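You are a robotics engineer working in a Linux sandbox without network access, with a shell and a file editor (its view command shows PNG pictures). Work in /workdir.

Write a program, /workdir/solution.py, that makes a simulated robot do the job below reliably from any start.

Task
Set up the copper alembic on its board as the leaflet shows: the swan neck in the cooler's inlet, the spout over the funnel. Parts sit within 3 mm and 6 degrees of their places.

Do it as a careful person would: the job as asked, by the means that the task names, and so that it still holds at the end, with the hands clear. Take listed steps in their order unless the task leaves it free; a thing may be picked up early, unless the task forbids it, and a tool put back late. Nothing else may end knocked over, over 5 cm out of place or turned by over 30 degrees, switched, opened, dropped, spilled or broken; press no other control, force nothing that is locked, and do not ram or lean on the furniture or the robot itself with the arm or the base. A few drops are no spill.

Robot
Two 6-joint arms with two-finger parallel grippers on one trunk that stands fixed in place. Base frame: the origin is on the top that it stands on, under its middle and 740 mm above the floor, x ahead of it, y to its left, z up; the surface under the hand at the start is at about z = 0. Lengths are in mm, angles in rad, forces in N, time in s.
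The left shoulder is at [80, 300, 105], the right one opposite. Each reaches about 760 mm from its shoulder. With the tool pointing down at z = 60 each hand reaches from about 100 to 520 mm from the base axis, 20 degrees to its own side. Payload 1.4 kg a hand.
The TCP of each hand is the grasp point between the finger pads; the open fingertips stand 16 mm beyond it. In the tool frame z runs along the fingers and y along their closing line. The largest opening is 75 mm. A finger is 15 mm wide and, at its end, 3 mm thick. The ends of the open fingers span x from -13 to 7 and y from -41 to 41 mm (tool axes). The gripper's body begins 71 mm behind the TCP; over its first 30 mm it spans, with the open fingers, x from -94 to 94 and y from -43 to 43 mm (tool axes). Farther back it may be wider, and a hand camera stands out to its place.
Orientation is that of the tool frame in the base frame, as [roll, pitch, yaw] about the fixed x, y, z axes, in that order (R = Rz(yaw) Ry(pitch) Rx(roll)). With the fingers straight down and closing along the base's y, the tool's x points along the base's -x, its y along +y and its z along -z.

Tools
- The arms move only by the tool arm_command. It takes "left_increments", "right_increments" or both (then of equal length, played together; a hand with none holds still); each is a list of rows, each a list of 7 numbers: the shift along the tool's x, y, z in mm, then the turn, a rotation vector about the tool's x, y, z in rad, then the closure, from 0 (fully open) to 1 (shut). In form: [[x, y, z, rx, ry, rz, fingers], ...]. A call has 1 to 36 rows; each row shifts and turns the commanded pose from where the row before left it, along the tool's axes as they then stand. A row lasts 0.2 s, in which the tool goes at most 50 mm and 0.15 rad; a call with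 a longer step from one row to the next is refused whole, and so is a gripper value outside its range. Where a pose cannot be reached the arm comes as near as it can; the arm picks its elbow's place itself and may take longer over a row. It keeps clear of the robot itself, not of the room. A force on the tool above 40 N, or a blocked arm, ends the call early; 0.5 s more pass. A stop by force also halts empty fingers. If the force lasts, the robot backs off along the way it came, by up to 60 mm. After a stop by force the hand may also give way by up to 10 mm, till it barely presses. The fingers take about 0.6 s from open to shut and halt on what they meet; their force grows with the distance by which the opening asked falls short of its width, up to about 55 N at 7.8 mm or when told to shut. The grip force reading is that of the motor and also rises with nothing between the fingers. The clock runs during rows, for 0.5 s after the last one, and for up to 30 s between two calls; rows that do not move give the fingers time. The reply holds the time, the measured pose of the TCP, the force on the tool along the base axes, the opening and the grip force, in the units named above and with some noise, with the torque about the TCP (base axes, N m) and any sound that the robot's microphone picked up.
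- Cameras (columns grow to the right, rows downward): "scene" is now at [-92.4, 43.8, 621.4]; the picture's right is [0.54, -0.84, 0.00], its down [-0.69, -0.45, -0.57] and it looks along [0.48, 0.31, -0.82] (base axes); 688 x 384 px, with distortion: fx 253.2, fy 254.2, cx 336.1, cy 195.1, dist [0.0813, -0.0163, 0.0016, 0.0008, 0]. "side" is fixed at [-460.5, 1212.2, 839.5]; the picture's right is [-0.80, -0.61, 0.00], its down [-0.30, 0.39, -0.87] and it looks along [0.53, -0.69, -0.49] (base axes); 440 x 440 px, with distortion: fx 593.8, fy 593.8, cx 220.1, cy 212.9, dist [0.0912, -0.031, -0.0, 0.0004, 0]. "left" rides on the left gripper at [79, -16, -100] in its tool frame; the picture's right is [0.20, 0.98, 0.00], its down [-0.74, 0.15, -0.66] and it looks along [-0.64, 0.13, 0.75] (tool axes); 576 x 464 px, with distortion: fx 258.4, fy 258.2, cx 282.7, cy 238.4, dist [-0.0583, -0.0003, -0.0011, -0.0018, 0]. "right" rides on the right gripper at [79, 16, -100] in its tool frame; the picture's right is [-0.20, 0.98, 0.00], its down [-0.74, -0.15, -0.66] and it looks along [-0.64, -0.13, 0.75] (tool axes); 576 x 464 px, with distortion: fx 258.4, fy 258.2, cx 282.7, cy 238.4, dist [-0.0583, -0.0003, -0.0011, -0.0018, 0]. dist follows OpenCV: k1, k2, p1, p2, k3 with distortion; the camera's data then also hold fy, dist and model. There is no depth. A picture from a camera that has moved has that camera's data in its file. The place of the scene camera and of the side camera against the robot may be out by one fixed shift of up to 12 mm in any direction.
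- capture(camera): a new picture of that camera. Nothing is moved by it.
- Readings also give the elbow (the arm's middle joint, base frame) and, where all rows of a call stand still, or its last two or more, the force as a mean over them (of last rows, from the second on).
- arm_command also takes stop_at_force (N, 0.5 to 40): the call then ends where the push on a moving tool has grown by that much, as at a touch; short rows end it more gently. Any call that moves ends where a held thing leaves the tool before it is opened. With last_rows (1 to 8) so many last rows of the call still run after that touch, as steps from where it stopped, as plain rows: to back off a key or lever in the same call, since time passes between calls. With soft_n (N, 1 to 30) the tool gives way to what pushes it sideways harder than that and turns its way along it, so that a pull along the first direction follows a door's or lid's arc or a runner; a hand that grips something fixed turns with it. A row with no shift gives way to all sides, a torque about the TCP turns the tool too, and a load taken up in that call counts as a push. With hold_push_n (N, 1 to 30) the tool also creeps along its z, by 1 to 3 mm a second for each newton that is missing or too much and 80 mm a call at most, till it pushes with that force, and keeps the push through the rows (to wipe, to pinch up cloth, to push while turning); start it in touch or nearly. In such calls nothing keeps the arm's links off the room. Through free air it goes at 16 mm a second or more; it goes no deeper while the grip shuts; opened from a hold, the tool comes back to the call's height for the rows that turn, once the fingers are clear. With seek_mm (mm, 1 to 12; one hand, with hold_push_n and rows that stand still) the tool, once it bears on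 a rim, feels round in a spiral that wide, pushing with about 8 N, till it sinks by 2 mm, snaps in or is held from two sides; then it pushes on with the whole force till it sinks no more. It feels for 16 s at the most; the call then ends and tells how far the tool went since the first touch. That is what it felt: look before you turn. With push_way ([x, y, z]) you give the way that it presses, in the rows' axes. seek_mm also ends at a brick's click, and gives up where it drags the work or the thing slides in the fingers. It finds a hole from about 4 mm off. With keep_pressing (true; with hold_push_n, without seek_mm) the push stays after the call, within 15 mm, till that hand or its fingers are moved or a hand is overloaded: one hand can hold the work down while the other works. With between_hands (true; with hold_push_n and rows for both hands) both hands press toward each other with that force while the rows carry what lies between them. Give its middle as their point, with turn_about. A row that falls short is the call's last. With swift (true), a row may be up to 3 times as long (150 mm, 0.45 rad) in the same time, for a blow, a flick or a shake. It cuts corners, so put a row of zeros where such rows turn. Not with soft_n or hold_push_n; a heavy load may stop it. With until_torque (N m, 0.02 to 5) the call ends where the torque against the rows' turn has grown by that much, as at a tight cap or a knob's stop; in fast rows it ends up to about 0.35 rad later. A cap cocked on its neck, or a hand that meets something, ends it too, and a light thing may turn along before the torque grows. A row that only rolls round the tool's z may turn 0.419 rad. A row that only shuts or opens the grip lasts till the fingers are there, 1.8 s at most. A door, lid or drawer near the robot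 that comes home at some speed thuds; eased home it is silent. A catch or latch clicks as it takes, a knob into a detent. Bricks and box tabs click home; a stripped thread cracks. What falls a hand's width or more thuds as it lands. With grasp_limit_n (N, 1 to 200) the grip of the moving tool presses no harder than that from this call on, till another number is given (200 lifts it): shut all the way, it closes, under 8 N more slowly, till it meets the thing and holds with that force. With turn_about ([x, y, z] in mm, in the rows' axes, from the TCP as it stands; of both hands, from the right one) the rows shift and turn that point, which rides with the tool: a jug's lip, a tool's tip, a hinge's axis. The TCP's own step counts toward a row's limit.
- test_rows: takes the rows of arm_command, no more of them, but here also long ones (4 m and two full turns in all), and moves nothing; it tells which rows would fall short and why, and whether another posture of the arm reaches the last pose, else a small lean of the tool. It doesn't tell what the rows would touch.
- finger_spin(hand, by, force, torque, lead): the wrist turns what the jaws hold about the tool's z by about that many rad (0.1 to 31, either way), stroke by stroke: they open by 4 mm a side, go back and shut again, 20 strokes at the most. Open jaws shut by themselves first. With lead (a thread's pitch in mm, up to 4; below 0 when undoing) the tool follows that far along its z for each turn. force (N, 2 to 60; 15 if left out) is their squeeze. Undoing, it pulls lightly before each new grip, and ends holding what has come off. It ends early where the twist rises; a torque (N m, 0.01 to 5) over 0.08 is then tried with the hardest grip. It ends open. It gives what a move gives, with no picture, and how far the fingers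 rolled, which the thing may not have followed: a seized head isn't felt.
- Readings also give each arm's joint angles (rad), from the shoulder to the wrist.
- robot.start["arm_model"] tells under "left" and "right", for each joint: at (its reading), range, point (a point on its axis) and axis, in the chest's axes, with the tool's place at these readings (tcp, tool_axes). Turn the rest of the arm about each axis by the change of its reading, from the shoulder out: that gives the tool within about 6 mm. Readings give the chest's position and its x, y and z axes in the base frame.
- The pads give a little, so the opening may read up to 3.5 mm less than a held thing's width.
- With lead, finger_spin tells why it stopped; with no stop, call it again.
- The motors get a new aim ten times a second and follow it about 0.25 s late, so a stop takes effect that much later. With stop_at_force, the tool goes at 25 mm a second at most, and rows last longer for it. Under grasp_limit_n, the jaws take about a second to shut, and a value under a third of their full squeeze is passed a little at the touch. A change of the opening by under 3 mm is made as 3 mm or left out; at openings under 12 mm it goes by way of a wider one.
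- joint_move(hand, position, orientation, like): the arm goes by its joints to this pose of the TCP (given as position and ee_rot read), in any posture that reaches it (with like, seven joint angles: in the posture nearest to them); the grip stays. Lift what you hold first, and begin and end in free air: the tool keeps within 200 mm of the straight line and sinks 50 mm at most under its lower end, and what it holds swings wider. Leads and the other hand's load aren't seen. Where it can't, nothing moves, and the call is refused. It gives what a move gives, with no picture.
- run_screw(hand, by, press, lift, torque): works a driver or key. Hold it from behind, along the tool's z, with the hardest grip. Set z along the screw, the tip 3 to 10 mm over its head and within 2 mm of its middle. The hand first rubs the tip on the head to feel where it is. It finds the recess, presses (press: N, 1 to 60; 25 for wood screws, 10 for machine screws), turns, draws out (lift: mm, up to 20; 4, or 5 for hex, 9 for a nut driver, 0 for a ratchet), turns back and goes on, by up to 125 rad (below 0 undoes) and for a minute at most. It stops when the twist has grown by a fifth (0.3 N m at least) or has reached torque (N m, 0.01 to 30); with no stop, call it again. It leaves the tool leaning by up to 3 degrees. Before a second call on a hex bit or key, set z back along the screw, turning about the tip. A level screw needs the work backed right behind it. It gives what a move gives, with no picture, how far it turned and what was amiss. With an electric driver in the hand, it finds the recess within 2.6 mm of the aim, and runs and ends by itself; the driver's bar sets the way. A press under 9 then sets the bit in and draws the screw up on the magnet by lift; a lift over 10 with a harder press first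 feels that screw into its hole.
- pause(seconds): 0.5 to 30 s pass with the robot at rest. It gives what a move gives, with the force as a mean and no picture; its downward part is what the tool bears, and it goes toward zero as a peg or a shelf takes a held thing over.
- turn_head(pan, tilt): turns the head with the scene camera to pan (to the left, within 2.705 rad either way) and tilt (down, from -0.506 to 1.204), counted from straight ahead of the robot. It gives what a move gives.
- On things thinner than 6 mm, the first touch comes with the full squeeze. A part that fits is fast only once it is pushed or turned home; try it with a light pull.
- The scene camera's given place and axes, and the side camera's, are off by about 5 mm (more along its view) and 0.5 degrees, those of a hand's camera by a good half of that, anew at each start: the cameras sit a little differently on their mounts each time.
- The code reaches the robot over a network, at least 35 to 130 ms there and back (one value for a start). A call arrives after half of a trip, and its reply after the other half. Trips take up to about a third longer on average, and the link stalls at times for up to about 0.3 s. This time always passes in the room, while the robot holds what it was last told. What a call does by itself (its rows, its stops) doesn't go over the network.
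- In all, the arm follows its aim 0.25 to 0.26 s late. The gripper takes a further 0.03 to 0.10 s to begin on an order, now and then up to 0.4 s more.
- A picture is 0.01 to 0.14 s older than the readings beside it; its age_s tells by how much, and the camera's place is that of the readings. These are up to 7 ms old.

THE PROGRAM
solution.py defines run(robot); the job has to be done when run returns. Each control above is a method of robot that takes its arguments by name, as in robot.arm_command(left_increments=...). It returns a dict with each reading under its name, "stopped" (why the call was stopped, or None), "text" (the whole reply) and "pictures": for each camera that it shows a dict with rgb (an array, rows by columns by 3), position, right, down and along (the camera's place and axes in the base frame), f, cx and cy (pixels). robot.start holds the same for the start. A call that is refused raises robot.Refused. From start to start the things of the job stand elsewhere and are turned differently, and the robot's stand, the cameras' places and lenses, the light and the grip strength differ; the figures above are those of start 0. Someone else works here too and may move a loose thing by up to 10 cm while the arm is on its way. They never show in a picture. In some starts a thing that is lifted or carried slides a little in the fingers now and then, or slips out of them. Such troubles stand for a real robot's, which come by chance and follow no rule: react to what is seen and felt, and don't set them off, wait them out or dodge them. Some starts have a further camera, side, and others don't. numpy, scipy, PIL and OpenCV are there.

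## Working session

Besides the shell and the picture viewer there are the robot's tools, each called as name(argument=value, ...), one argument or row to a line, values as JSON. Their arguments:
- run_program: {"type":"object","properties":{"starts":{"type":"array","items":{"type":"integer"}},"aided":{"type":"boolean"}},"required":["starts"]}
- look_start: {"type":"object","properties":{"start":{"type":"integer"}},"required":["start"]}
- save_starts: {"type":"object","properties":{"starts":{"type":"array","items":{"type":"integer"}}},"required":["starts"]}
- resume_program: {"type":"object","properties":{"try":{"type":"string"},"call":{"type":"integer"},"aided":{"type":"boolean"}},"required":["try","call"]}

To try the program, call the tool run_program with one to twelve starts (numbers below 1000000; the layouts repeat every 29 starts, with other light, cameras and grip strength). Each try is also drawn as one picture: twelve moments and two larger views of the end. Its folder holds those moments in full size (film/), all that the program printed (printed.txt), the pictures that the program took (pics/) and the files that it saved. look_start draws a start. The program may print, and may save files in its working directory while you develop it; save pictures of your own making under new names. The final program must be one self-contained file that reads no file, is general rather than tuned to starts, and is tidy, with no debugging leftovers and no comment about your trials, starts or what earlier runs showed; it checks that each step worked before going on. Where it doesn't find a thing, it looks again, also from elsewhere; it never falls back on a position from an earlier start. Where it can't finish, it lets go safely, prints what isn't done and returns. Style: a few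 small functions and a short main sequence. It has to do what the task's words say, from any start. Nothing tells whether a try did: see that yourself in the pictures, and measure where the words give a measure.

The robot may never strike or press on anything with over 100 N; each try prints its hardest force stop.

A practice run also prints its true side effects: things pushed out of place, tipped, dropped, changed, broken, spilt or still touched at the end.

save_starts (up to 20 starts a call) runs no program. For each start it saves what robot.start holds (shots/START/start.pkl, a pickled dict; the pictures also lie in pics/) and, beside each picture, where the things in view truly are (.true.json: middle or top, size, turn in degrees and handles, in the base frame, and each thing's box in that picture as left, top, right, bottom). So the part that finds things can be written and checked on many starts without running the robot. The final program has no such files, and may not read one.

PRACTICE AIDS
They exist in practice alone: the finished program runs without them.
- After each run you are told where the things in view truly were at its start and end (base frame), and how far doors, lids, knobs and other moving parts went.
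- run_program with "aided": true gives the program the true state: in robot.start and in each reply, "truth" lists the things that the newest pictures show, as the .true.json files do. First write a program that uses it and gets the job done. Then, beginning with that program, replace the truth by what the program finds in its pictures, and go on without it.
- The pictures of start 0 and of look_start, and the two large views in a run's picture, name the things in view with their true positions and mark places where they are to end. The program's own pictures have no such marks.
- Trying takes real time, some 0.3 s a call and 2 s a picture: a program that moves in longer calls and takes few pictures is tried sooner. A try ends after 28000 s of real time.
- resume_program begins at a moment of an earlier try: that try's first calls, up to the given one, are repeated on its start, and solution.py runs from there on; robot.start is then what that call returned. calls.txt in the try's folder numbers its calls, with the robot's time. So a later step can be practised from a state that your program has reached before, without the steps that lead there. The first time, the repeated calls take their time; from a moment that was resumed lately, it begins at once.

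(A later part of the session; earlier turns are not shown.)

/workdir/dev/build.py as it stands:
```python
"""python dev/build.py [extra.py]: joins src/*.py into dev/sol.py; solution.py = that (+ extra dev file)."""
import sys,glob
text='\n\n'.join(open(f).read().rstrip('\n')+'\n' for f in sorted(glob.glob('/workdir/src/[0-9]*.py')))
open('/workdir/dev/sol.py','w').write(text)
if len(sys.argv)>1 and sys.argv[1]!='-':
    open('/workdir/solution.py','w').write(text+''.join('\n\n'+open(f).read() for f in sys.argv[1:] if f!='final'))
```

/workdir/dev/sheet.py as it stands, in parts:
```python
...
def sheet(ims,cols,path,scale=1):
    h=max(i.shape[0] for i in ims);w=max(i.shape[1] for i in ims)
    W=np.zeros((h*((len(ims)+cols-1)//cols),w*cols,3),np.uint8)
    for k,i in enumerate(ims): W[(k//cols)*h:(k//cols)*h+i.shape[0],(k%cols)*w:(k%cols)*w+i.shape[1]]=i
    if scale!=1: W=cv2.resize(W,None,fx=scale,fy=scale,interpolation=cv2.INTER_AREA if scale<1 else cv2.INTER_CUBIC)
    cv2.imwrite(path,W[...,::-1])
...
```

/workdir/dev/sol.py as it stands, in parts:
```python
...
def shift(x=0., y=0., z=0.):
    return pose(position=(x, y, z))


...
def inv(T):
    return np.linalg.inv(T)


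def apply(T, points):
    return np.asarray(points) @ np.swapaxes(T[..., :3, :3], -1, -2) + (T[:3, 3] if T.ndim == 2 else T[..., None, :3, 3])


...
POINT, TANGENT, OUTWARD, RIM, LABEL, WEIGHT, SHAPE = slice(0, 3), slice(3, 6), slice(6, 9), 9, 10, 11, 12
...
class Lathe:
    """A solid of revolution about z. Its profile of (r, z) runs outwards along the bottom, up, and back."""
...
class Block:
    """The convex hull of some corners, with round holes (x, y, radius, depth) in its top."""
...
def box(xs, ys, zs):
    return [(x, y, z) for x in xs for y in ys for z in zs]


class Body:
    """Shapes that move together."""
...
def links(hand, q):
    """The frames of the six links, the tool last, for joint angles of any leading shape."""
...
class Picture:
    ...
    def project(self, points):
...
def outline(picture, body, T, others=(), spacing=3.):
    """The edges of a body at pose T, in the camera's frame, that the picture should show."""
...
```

run_program(
  starts=[0,9],
  aided=true,
)

```text
start 0: the program ran to its end; ended at 189 s after 219 calls; force stops 0; side effects: none; picture: runs/010_start0/film.png
truly, at the start (base frame, mm): still board middle [298.0, 186.0, 12.0], turned 143.0 degrees; spirit burner middle [119.0, 429.0, 26.0], turned -21.0 degrees; burner tripod middle [276.0, 440.0, 40.0], turned 126.0 degrees; copper pot middle [155.0, 590.0, 46.0], turned 11.0 degrees; herb sieve middle [342.0, 607.0, 21.0], turned 42.0 degrees; herb column middle [494.0, 528.0, 31.0], turned -95.0 degrees; cooler pillar middle [446.0, -122.0, 84.0], turned -88.0 degrees; receiver bottle middle [297.0, -243.0, 30.0], turned 92.0 degrees; small funnel middle [150.0, -36.0, 42.0], turned -69.0 degrees; coil cooler middle [305.0, -73.0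, 50.0], turned 23.0 degrees; swan neck helmet middle [470.0, -76.0, 52.0], turned -63.0 degrees; still thermometer middle [171.0, -92.0, 58.0], turned -69.0 degrees; leaflet middle [605.0, 228.0, 133.0], turned -88.0 degrees; helmet rest middle [444.0, -67.0, 20.0], turned -88.0 degrees; glass rest middle [160.0, -64.0, 20.0], turned -69.0 degrees; stepped side middle [430.0, 715.0, 92.0], turned 180.0 degrees
truly, at the end (base frame, mm): still board middle [298.0, 186.0, 12.0], turned 143.0 degrees; spirit burner middle [119.0, 429.0, 26.0], turned -21.0 degrees; burner tripod middle [276.0, 440.0, 40.0], turned 126.0 degrees; copper pot middle [155.0, 590.0, 46.0], turned 11.0 degrees; herb sieve middle [342.0, 607.0, 21.0], turned 42.0 degrees; herb column middle [494.0, 528.0, 31.0], turned -95.0 degrees; cooler pillar middle [446.0, -122.0, 84.0], turned -88.0 degrees; receiver bottle middle [297.0, -243.0, 30.0], turned 92.0 degrees; small funnel middle [150.0, -36.0, 42.0], turned -69.0 degrees; coil cooler middle [305.0, -73.0, 50.0], turned 23.0 degrees; swan neck helmet middle [470.0, -76.0, 52.0], turned -63.0 degrees; still thermometer middle [171.0, -92.0, 58.0], turned -69.0 degrees; helmet rest middle [444.0, -67.0, 20.0], turned -88.0 degrees; leaflet middle [605.0, 228.0, 133.0], turned -88.0 degrees; glass rest middle [160.0, -64.0, 20.0], turned -69.0 degrees; essence phial middle [245.0, 715.0, 38.0], turned -90.0 degrees
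46758543 0.20826762 0.97552659 1.42914973 2.20279171 0.79106059] 0.10585027168392425
clock: 64.2
left_position: [395.4, 297.1, 116.5]
left_ee_rot: [-3.138, -0.021, -3.14]
left_wrist_force: [0.9, -0.3, 0.3]
left_wrist_torque: [0.0, -0.04, 0.03]
left_width: 75.0
left_grip_force: 0.1
left_joint angles: [0.007, 0.44, 0.0, 1.325, 1.4, 1.567, 0.007]
left_elbow: [192.1, 299.2, 344.3]
right_position: [419.7, -200.7, 297.5]
right_ee_rot: [-3.138, 0.794, 2.649]
right_wrist_force: [-2.5, -1.9, -5.1]
right_wrist_torque: [0.06, 0.0, 0.02]
right_width: 75.0
right_grip_force: 0.1
right_joint angles: [0.464, 0.201, 0.0, 0.995, 1.419, 2.196, 0.784]
right_elbow: [124.9, -267.2, 364.1]
chest position: [-0.0, -0.1, 105.0]
chest axes: [[1.0, 0.0, 0.0], [0.0, 1.0, 0.0], [0.0, 0.0, 1.0]]
head pan, tilt: [0.576, 0.965]
[ 0.14766908 -0.48298225  1.89953397  1.34402573  1.90284077  0.68306315] 0.19097426543217177
clock: 127.3
left_position: [253.4, 299.0, 200.9]
left_ee_rot: [-3.134, 0.499, -2.539]
left_wrist_force: [0.3, -0.4, 1.3]
left_wrist_torque: [0.0, 0.01, -0.04]
left_width: 75.0
left_grip_force: 0.1
left_joint angles: [0.145, -0.471, 0.0, 1.89, 1.339, 1.895, 0.681]
left_elbow: [-39.0, 313.8, 339.9]
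right_position: [419.1, -200.1, 300.8]
right_ee_rot: [3.14, 0.799, 2.644]
right_wrist_force: [0.4, 0.1, -1.1]
right_wrist_torque: [-0.01, 0.0, 0.02]
right_width: 75.0
right_grip_force: 0.0
right_joint angles: [0.468, 0.206, 0.0, 0.974, 1.429, 2.199, 0.787]
right_elbow: [126.2, -267.0, 363.1]
chest position: [-0.0, -0.1, 105.0]
chest axes: [[1.0, 0.0001, 0.0], [-0.0001, 1.0, 0.0], [0.0, 0.0, 1.0]]
head pan, tilt: [0.576, 0.965]
clock: 189.1
left_position: [250.2, 300.4, 199.1]
left_ee_rot: [-3.141, 0.499, -2.545]
left_wrist_force: [0.6, 1.8, -0.8]
left_mean force: [-0.51, 0.95, -0.98]
left_wrist_torque: [0.02, -0.01, 0.01]
left_width: 75.0
left_grip_force: 0.1
left_joint angles: [0.141, -0.483, 0.0, 1.904, 1.339, 1.899, 0.675]
left_elbow: [-42.2, 314.9, 339.1]
right_position: [419.4, -199.7, 301.0]
right_ee_rot: [3.138, 0.799, 2.644]
right_wrist_force: [-0.7, -0.4, 0.0]
right_mean force: [-0.49, -0.42, -0.63]
right_wrist_torque: [0.01, 0.01, 0.02]
right_width: 75.0
right_grip_force: 0.0
right_joint angles: [0.468, 0.208, 0.0, 0.972, 1.431, 2.201, 0.789]
right_elbow: [126.0, -266.1, 362.9]
left joints allow a turn about the tool's z of: [3.142, -1.396]
chest position: [-0.0, -0.1, 105.0]
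chest axes: [[1.0, 0.0, 0.0], [0.0, 1.0, 0.0], [0.0, 0.0, 1.0]]
head pan, tilt: [0.576, 0.965]

start 9: the program ran to its end; ended at 180 s after 219 calls; force stops 0; side effects: none; picture: runs/010_start9/film.png
truly, at the start (base frame, mm): still board middle [354.0, 194.0, 12.0], turned 86.0 degrees; spirit burner middle [201.0, 341.0, 26.0], turned -73.0 degrees; burner tripod middle [303.0, 434.0, 40.0], turned -85.0 degrees; copper pot middle [151.0, 498.0, 46.0], turned -142.0 degrees; herb sieve middle [301.0, 539.0, 21.0], turned 108.0 degrees; herb column middle [517.0, 488.0, 31.0], turned 120.0 degrees; cooler pillar middle [427.0, -121.0, 84.0], turned -82.0 degrees; receiver bottle middle [171.0, 140.0, 30.0], turned -59.0 degrees; small funnel middle [135.0, 24.0, 42.0], turned -69.0 degrees; coil cooler middle [265.0, -165.0, 50.0], turned -142.0 degrees; swan neck helmet middle [399.0, -275.0, 30.0], turned -92.0 degrees; still thermometer middle [157.0, -32.0, 58.0], turned -69.0 degrees; leaflet middle [594.0, 178.0, 133.0], turned -92.0 degrees; helmet rest middle [419.0, -67.0, 20.0], turned -82.0 degrees; stepped side middle [430.0, 715.0, 92.0], turned 180.0 degrees; glass rest middle [146.0, -4.0, 20.0], turned -69.0 degrees
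truly, at the end (base frame, mm): still board middle [354.0, 194.0, 12.0], turned 86.0 degrees; spirit burner middle [201.0, 341.0, 26.0], turned -73.0 degrees; burner tripod middle [303.0, 434.0, 40.0], turned -85.0 degrees; copper pot middle [151.0, 498.0, 46.0], turned -142.0 degrees; herb sieve middle [301.0, 539.0, 21.0], turned 108.0 degrees; herb column middle [517.0, 488.0, 31.0], turned 120.0 degrees; cooler pillar middle [427.0, -121.0, 84.0], turned -82.0 degrees; receiver bottle middle [171.0, 140.0, 30.0], turned -59.0 degrees; small funnel middle [135.0, 24.0, 42.0], turned -69.0 degrees; coil cooler middle [265.0, -165.0, 50.0], turned -142.0 degrees; swan neck helmet middle [399.0, -275.0, 30.0], turned -92.0 degrees; still thermometer middle [157.0, -32.0, 58.0], turned -69.0 degrees; helmet rest middle [419.0, -67.0, 20.0], turned -82.0 degrees; glass rest middle [146.0, -4.0, 20.0], turned -69.0 degrees; leaflet middle [594.0, 178.0, 133.0], turned -92.0 degrees; essence phial middle [245.0, 715.0, 38.0], turned -90.0 degrees
58543 0.20826762 0.97552659 1.42914973 2.20279171 0.79106059] 0.10585027168392425
clock: 60.7
left_position: [397.3, 296.9, 124.0]
left_ee_rot: [-3.138, -0.012, -3.14]
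left_wrist_force: [-0.3, -0.5, 0.1]
left_wrist_torque: [0.01, 0.0, -0.02]
left_width: 75.0
left_grip_force: 0.1
left_joint angles: [0.007, 0.442, 0.0, 1.29, 1.422, 1.567, 0.007]
left_elbow: [193.1, 299.0, 343.9]
right_position: [419.8, -200.2, 298.8]
right_ee_rot: [-3.138, 0.794, 2.651]
right_wrist_force: [-2.6, -2.6, -4.5]
right_wrist_torque: [0.06, 0.0, 0.03]
right_width: 75.0
right_grip_force: 0.0
right_joint angles: [0.464, 0.206, 0.0, 0.983, 1.424, 2.196, 0.782]
right_elbow: [125.9, -267.2, 362.8]
chest position: [-0.1, -0.1, 105.0]
chest axes: [[1.0, 0.0, 0.0], [0.0, 1.0, 0.0], [0.0, 0.0, 1.0]]
head pan, tilt: [0.267, 1.11]
[ 0.14766908 -0.48298225  1.89953397  1.34402573  1.90284077  0.68306315] 0.19097426543217177
clock: 121.2
left_position: [249.9, 299.8, 199.4]
left_ee_rot: [3.135, 0.49, -2.545]
left_wrist_force: [1.4, 0.9, 1.7]
left_wrist_torque: [-0.04, 0.05, -0.06]
left_width: 75.0
left_grip_force: 0.0
left_joint angles: [0.147, -0.473, 0.0, 1.894, 1.351, 1.901, 0.682]
left_elbow: [-39.0, 315.1, 340.0]
right_position: [419.3, -199.9, 300.0]
right_ee_rot: [3.138, 0.801, 2.646]
right_wrist_force: [-1.9, -0.6, -2.2]
right_wrist_torque: [0.0, 0.02, 0.02]
right_width: 75.0
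right_grip_force: 0.2
right_joint angles: [0.468, 0.201, 0.0, 0.988, 1.421, 2.201, 0.785]
right_elbow: [125.3, -267.1, 364.1]
chest position: [-0.1, -0.1, 105.0]
chest axes: [[1.0, 0.0001, 0.0], [-0.0001, 1.0, 0.0], [0.0, 0.0, 1.0]]
head pan, tilt: [0.267, 1.11]
clock: 179.8
left_position: [249.7, 300.0, 199.4]
left_ee_rot: [-3.138, 0.501, -2.545]
left_wrist_force: [-0.2, 0.1, -1.1]
left_mean force: [-0.39, 0.57, -0.73]
left_wrist_torque: [-0.01, -0.02, -0.01]
left_width: 75.0
left_grip_force: 0.1
left_joint angles: [0.147, -0.489, 0.0, 1.904, 1.339, 1.899, 0.677]
left_elbow: [-43.1, 315.0, 337.9]
right_position: [419.6, -199.8, 300.4]
right_ee_rot: [3.138, 0.803, 2.644]
right_wrist_force: [0.7, -0.3, 0.2]
right_mean force: [0.43, -0.02, 0.55]
right_wrist_torque: [0.01, -0.02, 0.01]
right_width: 75.0
right_grip_force: 0.0
right_joint angles: [0.468, 0.201, 0.0, 0.984, 1.421, 2.201, 0.785]
right_elbow: [125.3, -267.1, 364.1]
left joints allow a turn about the tool's z of: [3.142, -1.396]
chest position: [-0.1, -0.1, 105.0]
chest axes: [[1.0, 0.0, 0.0], [0.0, 1.0, 0.0], [0.0, 0.0, 1.0]]
head pan, tilt: [0.267, 1.11]
```

```bash
cd /workdir; cat > /tmp/a.py <<'E'
import sys,pickle; sys.path.insert(0,'/workdir/dev')
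from sol import *; from sheet import *
np.set_printoptions(suppress=True,linewidth=200,precision=1)
ims=[]
for s in (0,9):
  out=pickle.load(open(f'runs/010_start{s}/fr.pkl','rb'))
  for log in out:
    c=np.array([l[0] for l in log]);m=np.array([l[1] for l in log]);j=np.array([np.delete(l[2],2) for l in log])
    print(s,'first',(m-c)[0]*1e3,'big',((m-c)[-8:]*1e3).tolist().__repr__()[:0]);print(((m-c)[[-7,-5,-3,-1]]*1e3).T.ravel())
    for k in range(6):
        im=np.full((200,260,3),255,'u1');sc=(1e3*5 if k<3 else 1e3*5/3)
        cv2.line(im,(0,100),(260,100),(200,200,200))
        for i in range(len(c)-8):
            cv2.circle(im,(4*i,int(100-(c[i,k]-c[0,k])*sc)),1,(0,0,255),-1);cv2.circle(im,(4*i,int(100-(m[i,k]-c[0,k])*sc)),1,(255,0,0),-1)
            cv2.circle(im,(4*i,int(100-(j[i,k]-c[0,k])*sc)),0,(0,155,0),-1)
        ims.append(im)
sheet(ims,6,'/tmp/a.png')
E
python /tmp/a.py
```

```text
0 first [-0.5  6.3 -6.7  0.9  4.8  5.8] big 
[ -1.7   2.3   3.6  -3.3 -10.9   1.6   2.6  -1.9   7.8  -1.6  -1.1   3.6  -7.    4.5   7.6  -6.8  -4.9   5.8   6.8  -8.   -7.5   8.4   2.   -8.6]
0 first [-3.9 -6.5 17.5 -9.8 -7.4 -7.2] big 
[ -6.1   1.2   4.5  -0.5 -13.6  -1.    2.1  -3.5  17.2   8.2   4.8   0.5 -19.4  -5.6   1.5   0.6  -8.1   5.4  11.3  -3.3 -12.8   0.    6.7  -3.4]
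0 first [-2.9 10.1 -8.4 -6.1 -6.7 -1.7] big 
[ -7.7   2.    2.1  -4.5  -2.5   0.9   8.   -1.5   4.5  -5.1 -16.5   4.6  -6.2   5.7  12.3  -5.2  -8.4   3.2   5.9  -4.  -15.6   3.6   1.1  -7.6]
9 first [-2.8  9.3 -7.4  2.8  3.2  5.4] big 
[-4.5  4.1  3.7 -2.1 -5.9  5.1  6.6 -1.6  6.1 -4.7 -8.1  2.5 -6.1  3.7  6.7 -3.3 -7.8  8.8 10.4 -4.4 -6.4  8.3  3.4 -2.5]
9 first [-3.  -1.7  5.4 -3.  -8.  -8.3] big 
[ -5.8   2.4   3.   -0.4 -16.7   3.8   4.3 -10.4  23.2  -2.1   1.7  15.4 -20.    5.1   1.3 -12.  -10.7   6.7   5.   -4.3  -9.9   4.    4.   -7.5]
9 first [-1.4  9.2 -4.8  6.7 -2.9 -0.6] big 
[-0.9  3.8  3.3 -2.5 -3.4 -2.2 -1.7 -5.6  7.5  0.6  0.3  6.  -3.5  3.3  0.9 -5.5 -0.6  3.6  3.3 -4.4 -1.   0.9  0.9 -6.8]
```

View /tmp/a.png

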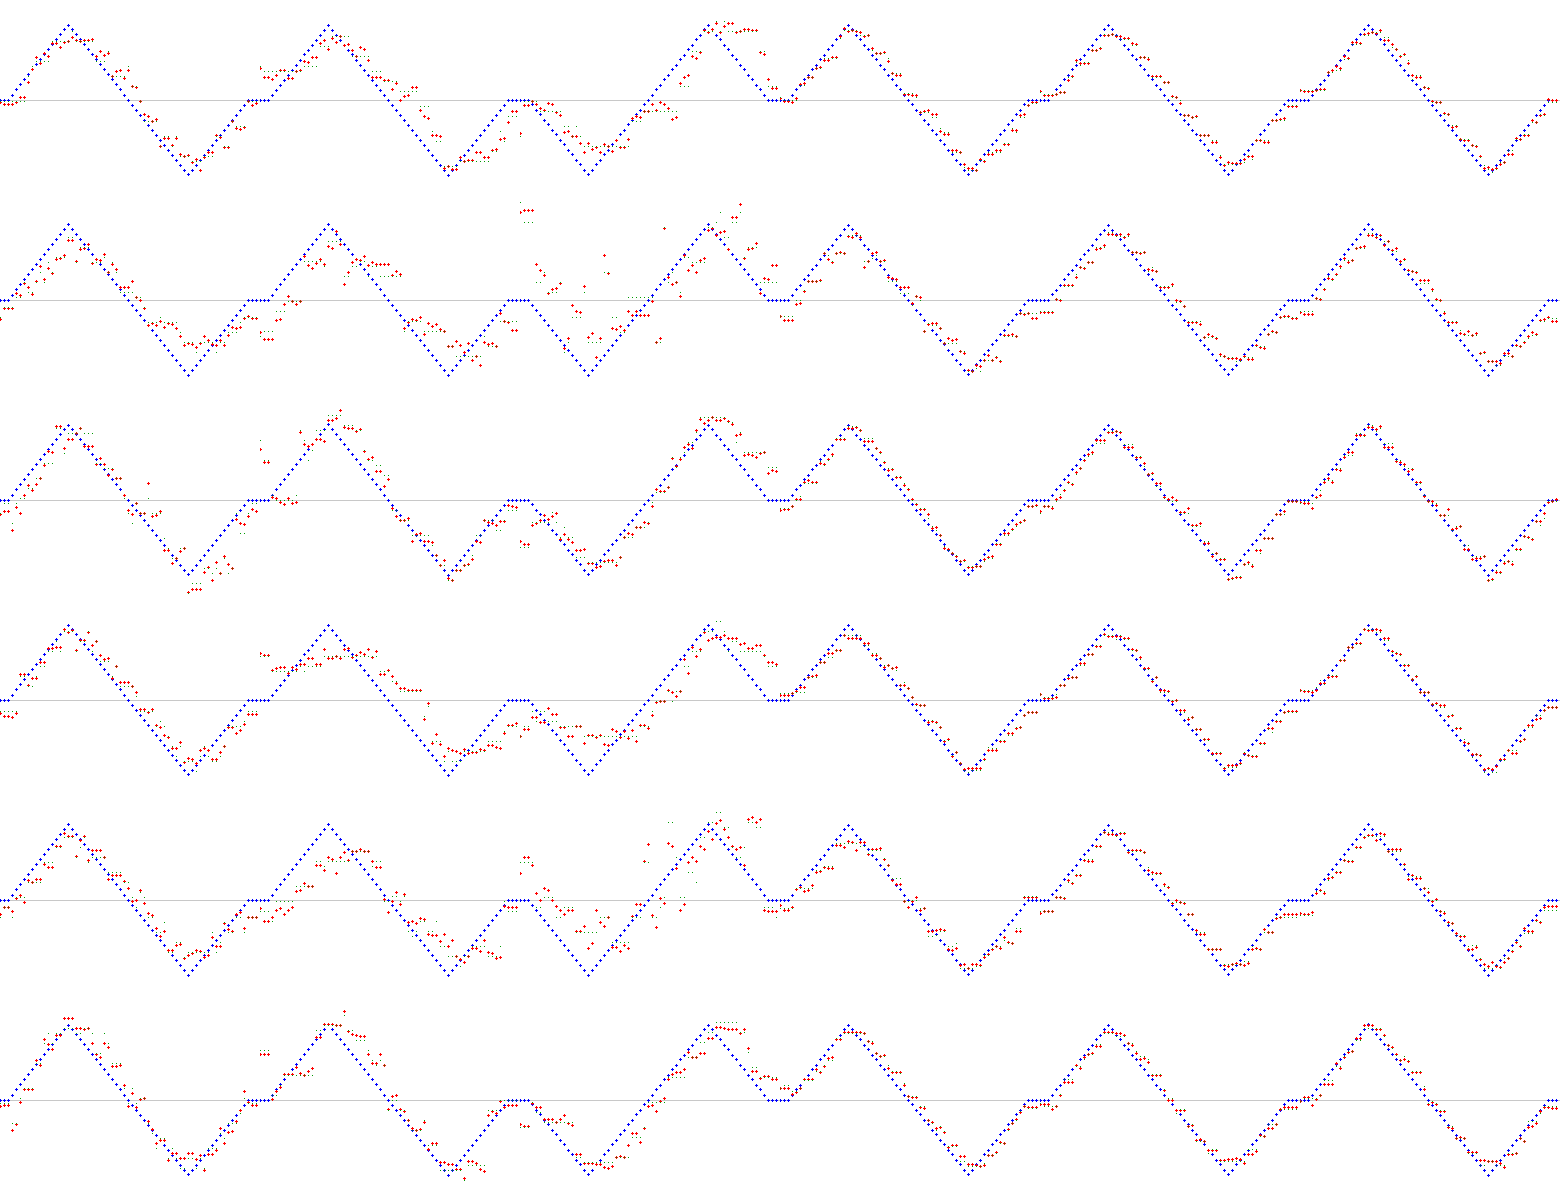

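```bash
cd /workdir; cat > /tmp/a.py <<'E'
import sys,pickle; sys.path.insert(0,'/workdir/dev')
from sol import *; from sheet import *
np.set_printoptions(suppress=True,linewidth=220,precision=1)
ims=[]
for s in (0,9):
  out=pickle.load(open(f'runs/010_start{s}/fr.pkl','rb'))
  for h,log in zip(('right','right','left'),out):
    c=links(h,np.array([l[0] for l in log]))[5];m=links(h,np.array([l[1] for l in log]))[5]
    e=m[:,:3,3]-c[:,:3,3];print(s,e.std(0),e.mean(0),np.diff([l[4] for l in log])[:12])
    for k in range(3):
        im=np.full((200,520,3),255,'u1');sc=10
        cv2.line(im,(0,100),(520,100),(200,200,200))
        for i in range(len(c)-8):
            cv2.circle(im,(8*i,int(100-(c[i,k,3]-c[0,k,3])*sc)),1,(0,0,255),-1);cv2.circle(im,(8*i,int(100-(m[i,k,3]-c[0,k,3])*sc)),2,(255,0,0),-1)
        ims.append(im)
sheet(ims,3,'/tmp/a.png')
E
python /tmp/a.py
```

```text
0 [0.8 0.4 0.4] [-0.3 -0.1 -0.4] [0.9 0.9 0.8 0.9 0.8 0.9 0.9 0.8 0.8 0.9 0.8 0.8]
0 [0.4 0.8 0.8] [ 0.1  0.1 -0.7] [0.8 0.8 0.9 0.9 0.8 0.9 0.8 0.8 0.8 0.9 0.8 0.8]
0 [0.9 0.4 0.9] [ 0.1  0.1 -0.2] [0.8 0.8 0.9 0.8 0.8 0.9 0.8 0.8 0.9 0.8 0.8 1. ]
9 [0.6 0.4 0.3] [ 0.   0.1 -0.5] [0.8 0.8 0.8 0.7 0.8 0.8 0.8 0.8 0.8 0.7 0.8 0.8]
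9 [0.4 0.5 0.8] [-0.1 -0.  -0.3] [0.8 0.8 0.8 0.8 0.7 0.8 0.8 0.8 0.8 0.8 0.9 0.7]
9 [0.4 0.4 0.5] [-0.2 -0.1 -0.3] [0.8 0.7 0.8 0.8 0.8 0.8 0.8 0.8 0.7 0.8 0.9 0.8]
```

View /tmp/a.png

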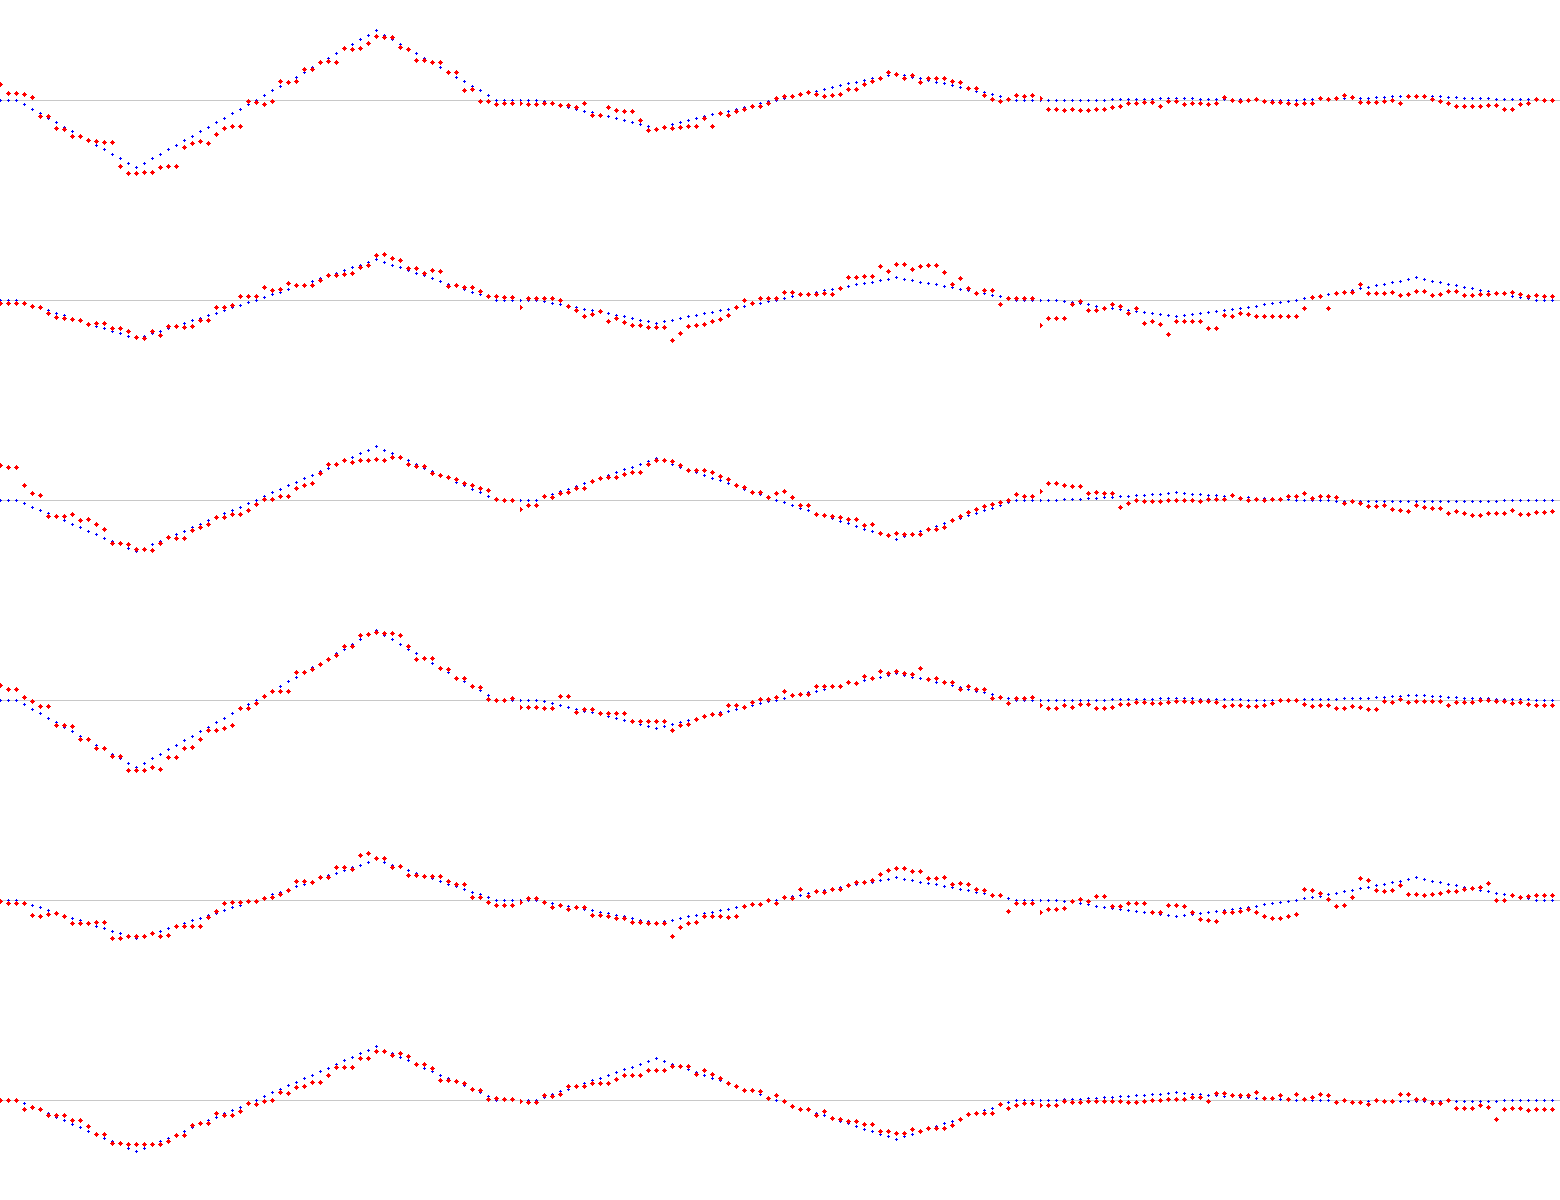

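```bash
cd /workdir
cat > /tmp/a.py <<'E'
import sys,pickle; sys.path.insert(0,'/workdir/dev')
from sol import *; from sheet import *
def draw(im,pic,body,T,k,col=(0,255,255),others=(),off=(0,0)):
    e=outline(pic,body,T,others,1.5)
    for u in pic.project(apply(T,e[:,POINT])): cv2.circle(im,tuple(((u-off+.5)*k-.5).round().astype(int)),0 if k<3 else 1,col,-1)
POST=Body(Lathe('dark',[(0,0),(72,0),(72,14),(50,30),(25,40),(25,560),(0,560)]))
FOOT=Body(Block('dark',box((-50,50),(-50,50),(0,8))),Lathe('dark',[(0,0),(42,0),(42,65),(65,70),(65,145),(0,145)]))
ims=[]
st,log=pickle.load(open('runs/008_start17/log.pkl','rb'))
st0,log0=pickle.load(open('runs/007_start0/log.pkl','rb'))
for d in (st0['pictures']['side'],log[0][2]['pictures']['scene'],log0[31][2]['pictures']['right'],log0[35][2]['pictures']['right']):
    pic=Picture(d);k=1.5 if pic.size[0]<500 else 1.15;im=cv2.resize(pic.rgb,None,fx=k,fy=k,interpolation=cv2.INTER_CUBIC)
    for b,T in ((POST,shift()),(FOOT,shift(60,300)),(FOOT,shift(60,-300))): draw(im,pic,b,inv(pic.given)@T,k)
    ims.append(im)
sheet(ims,2,'/tmp/a.png')
E
python /tmp/a.py
```

```text
(no output)
```

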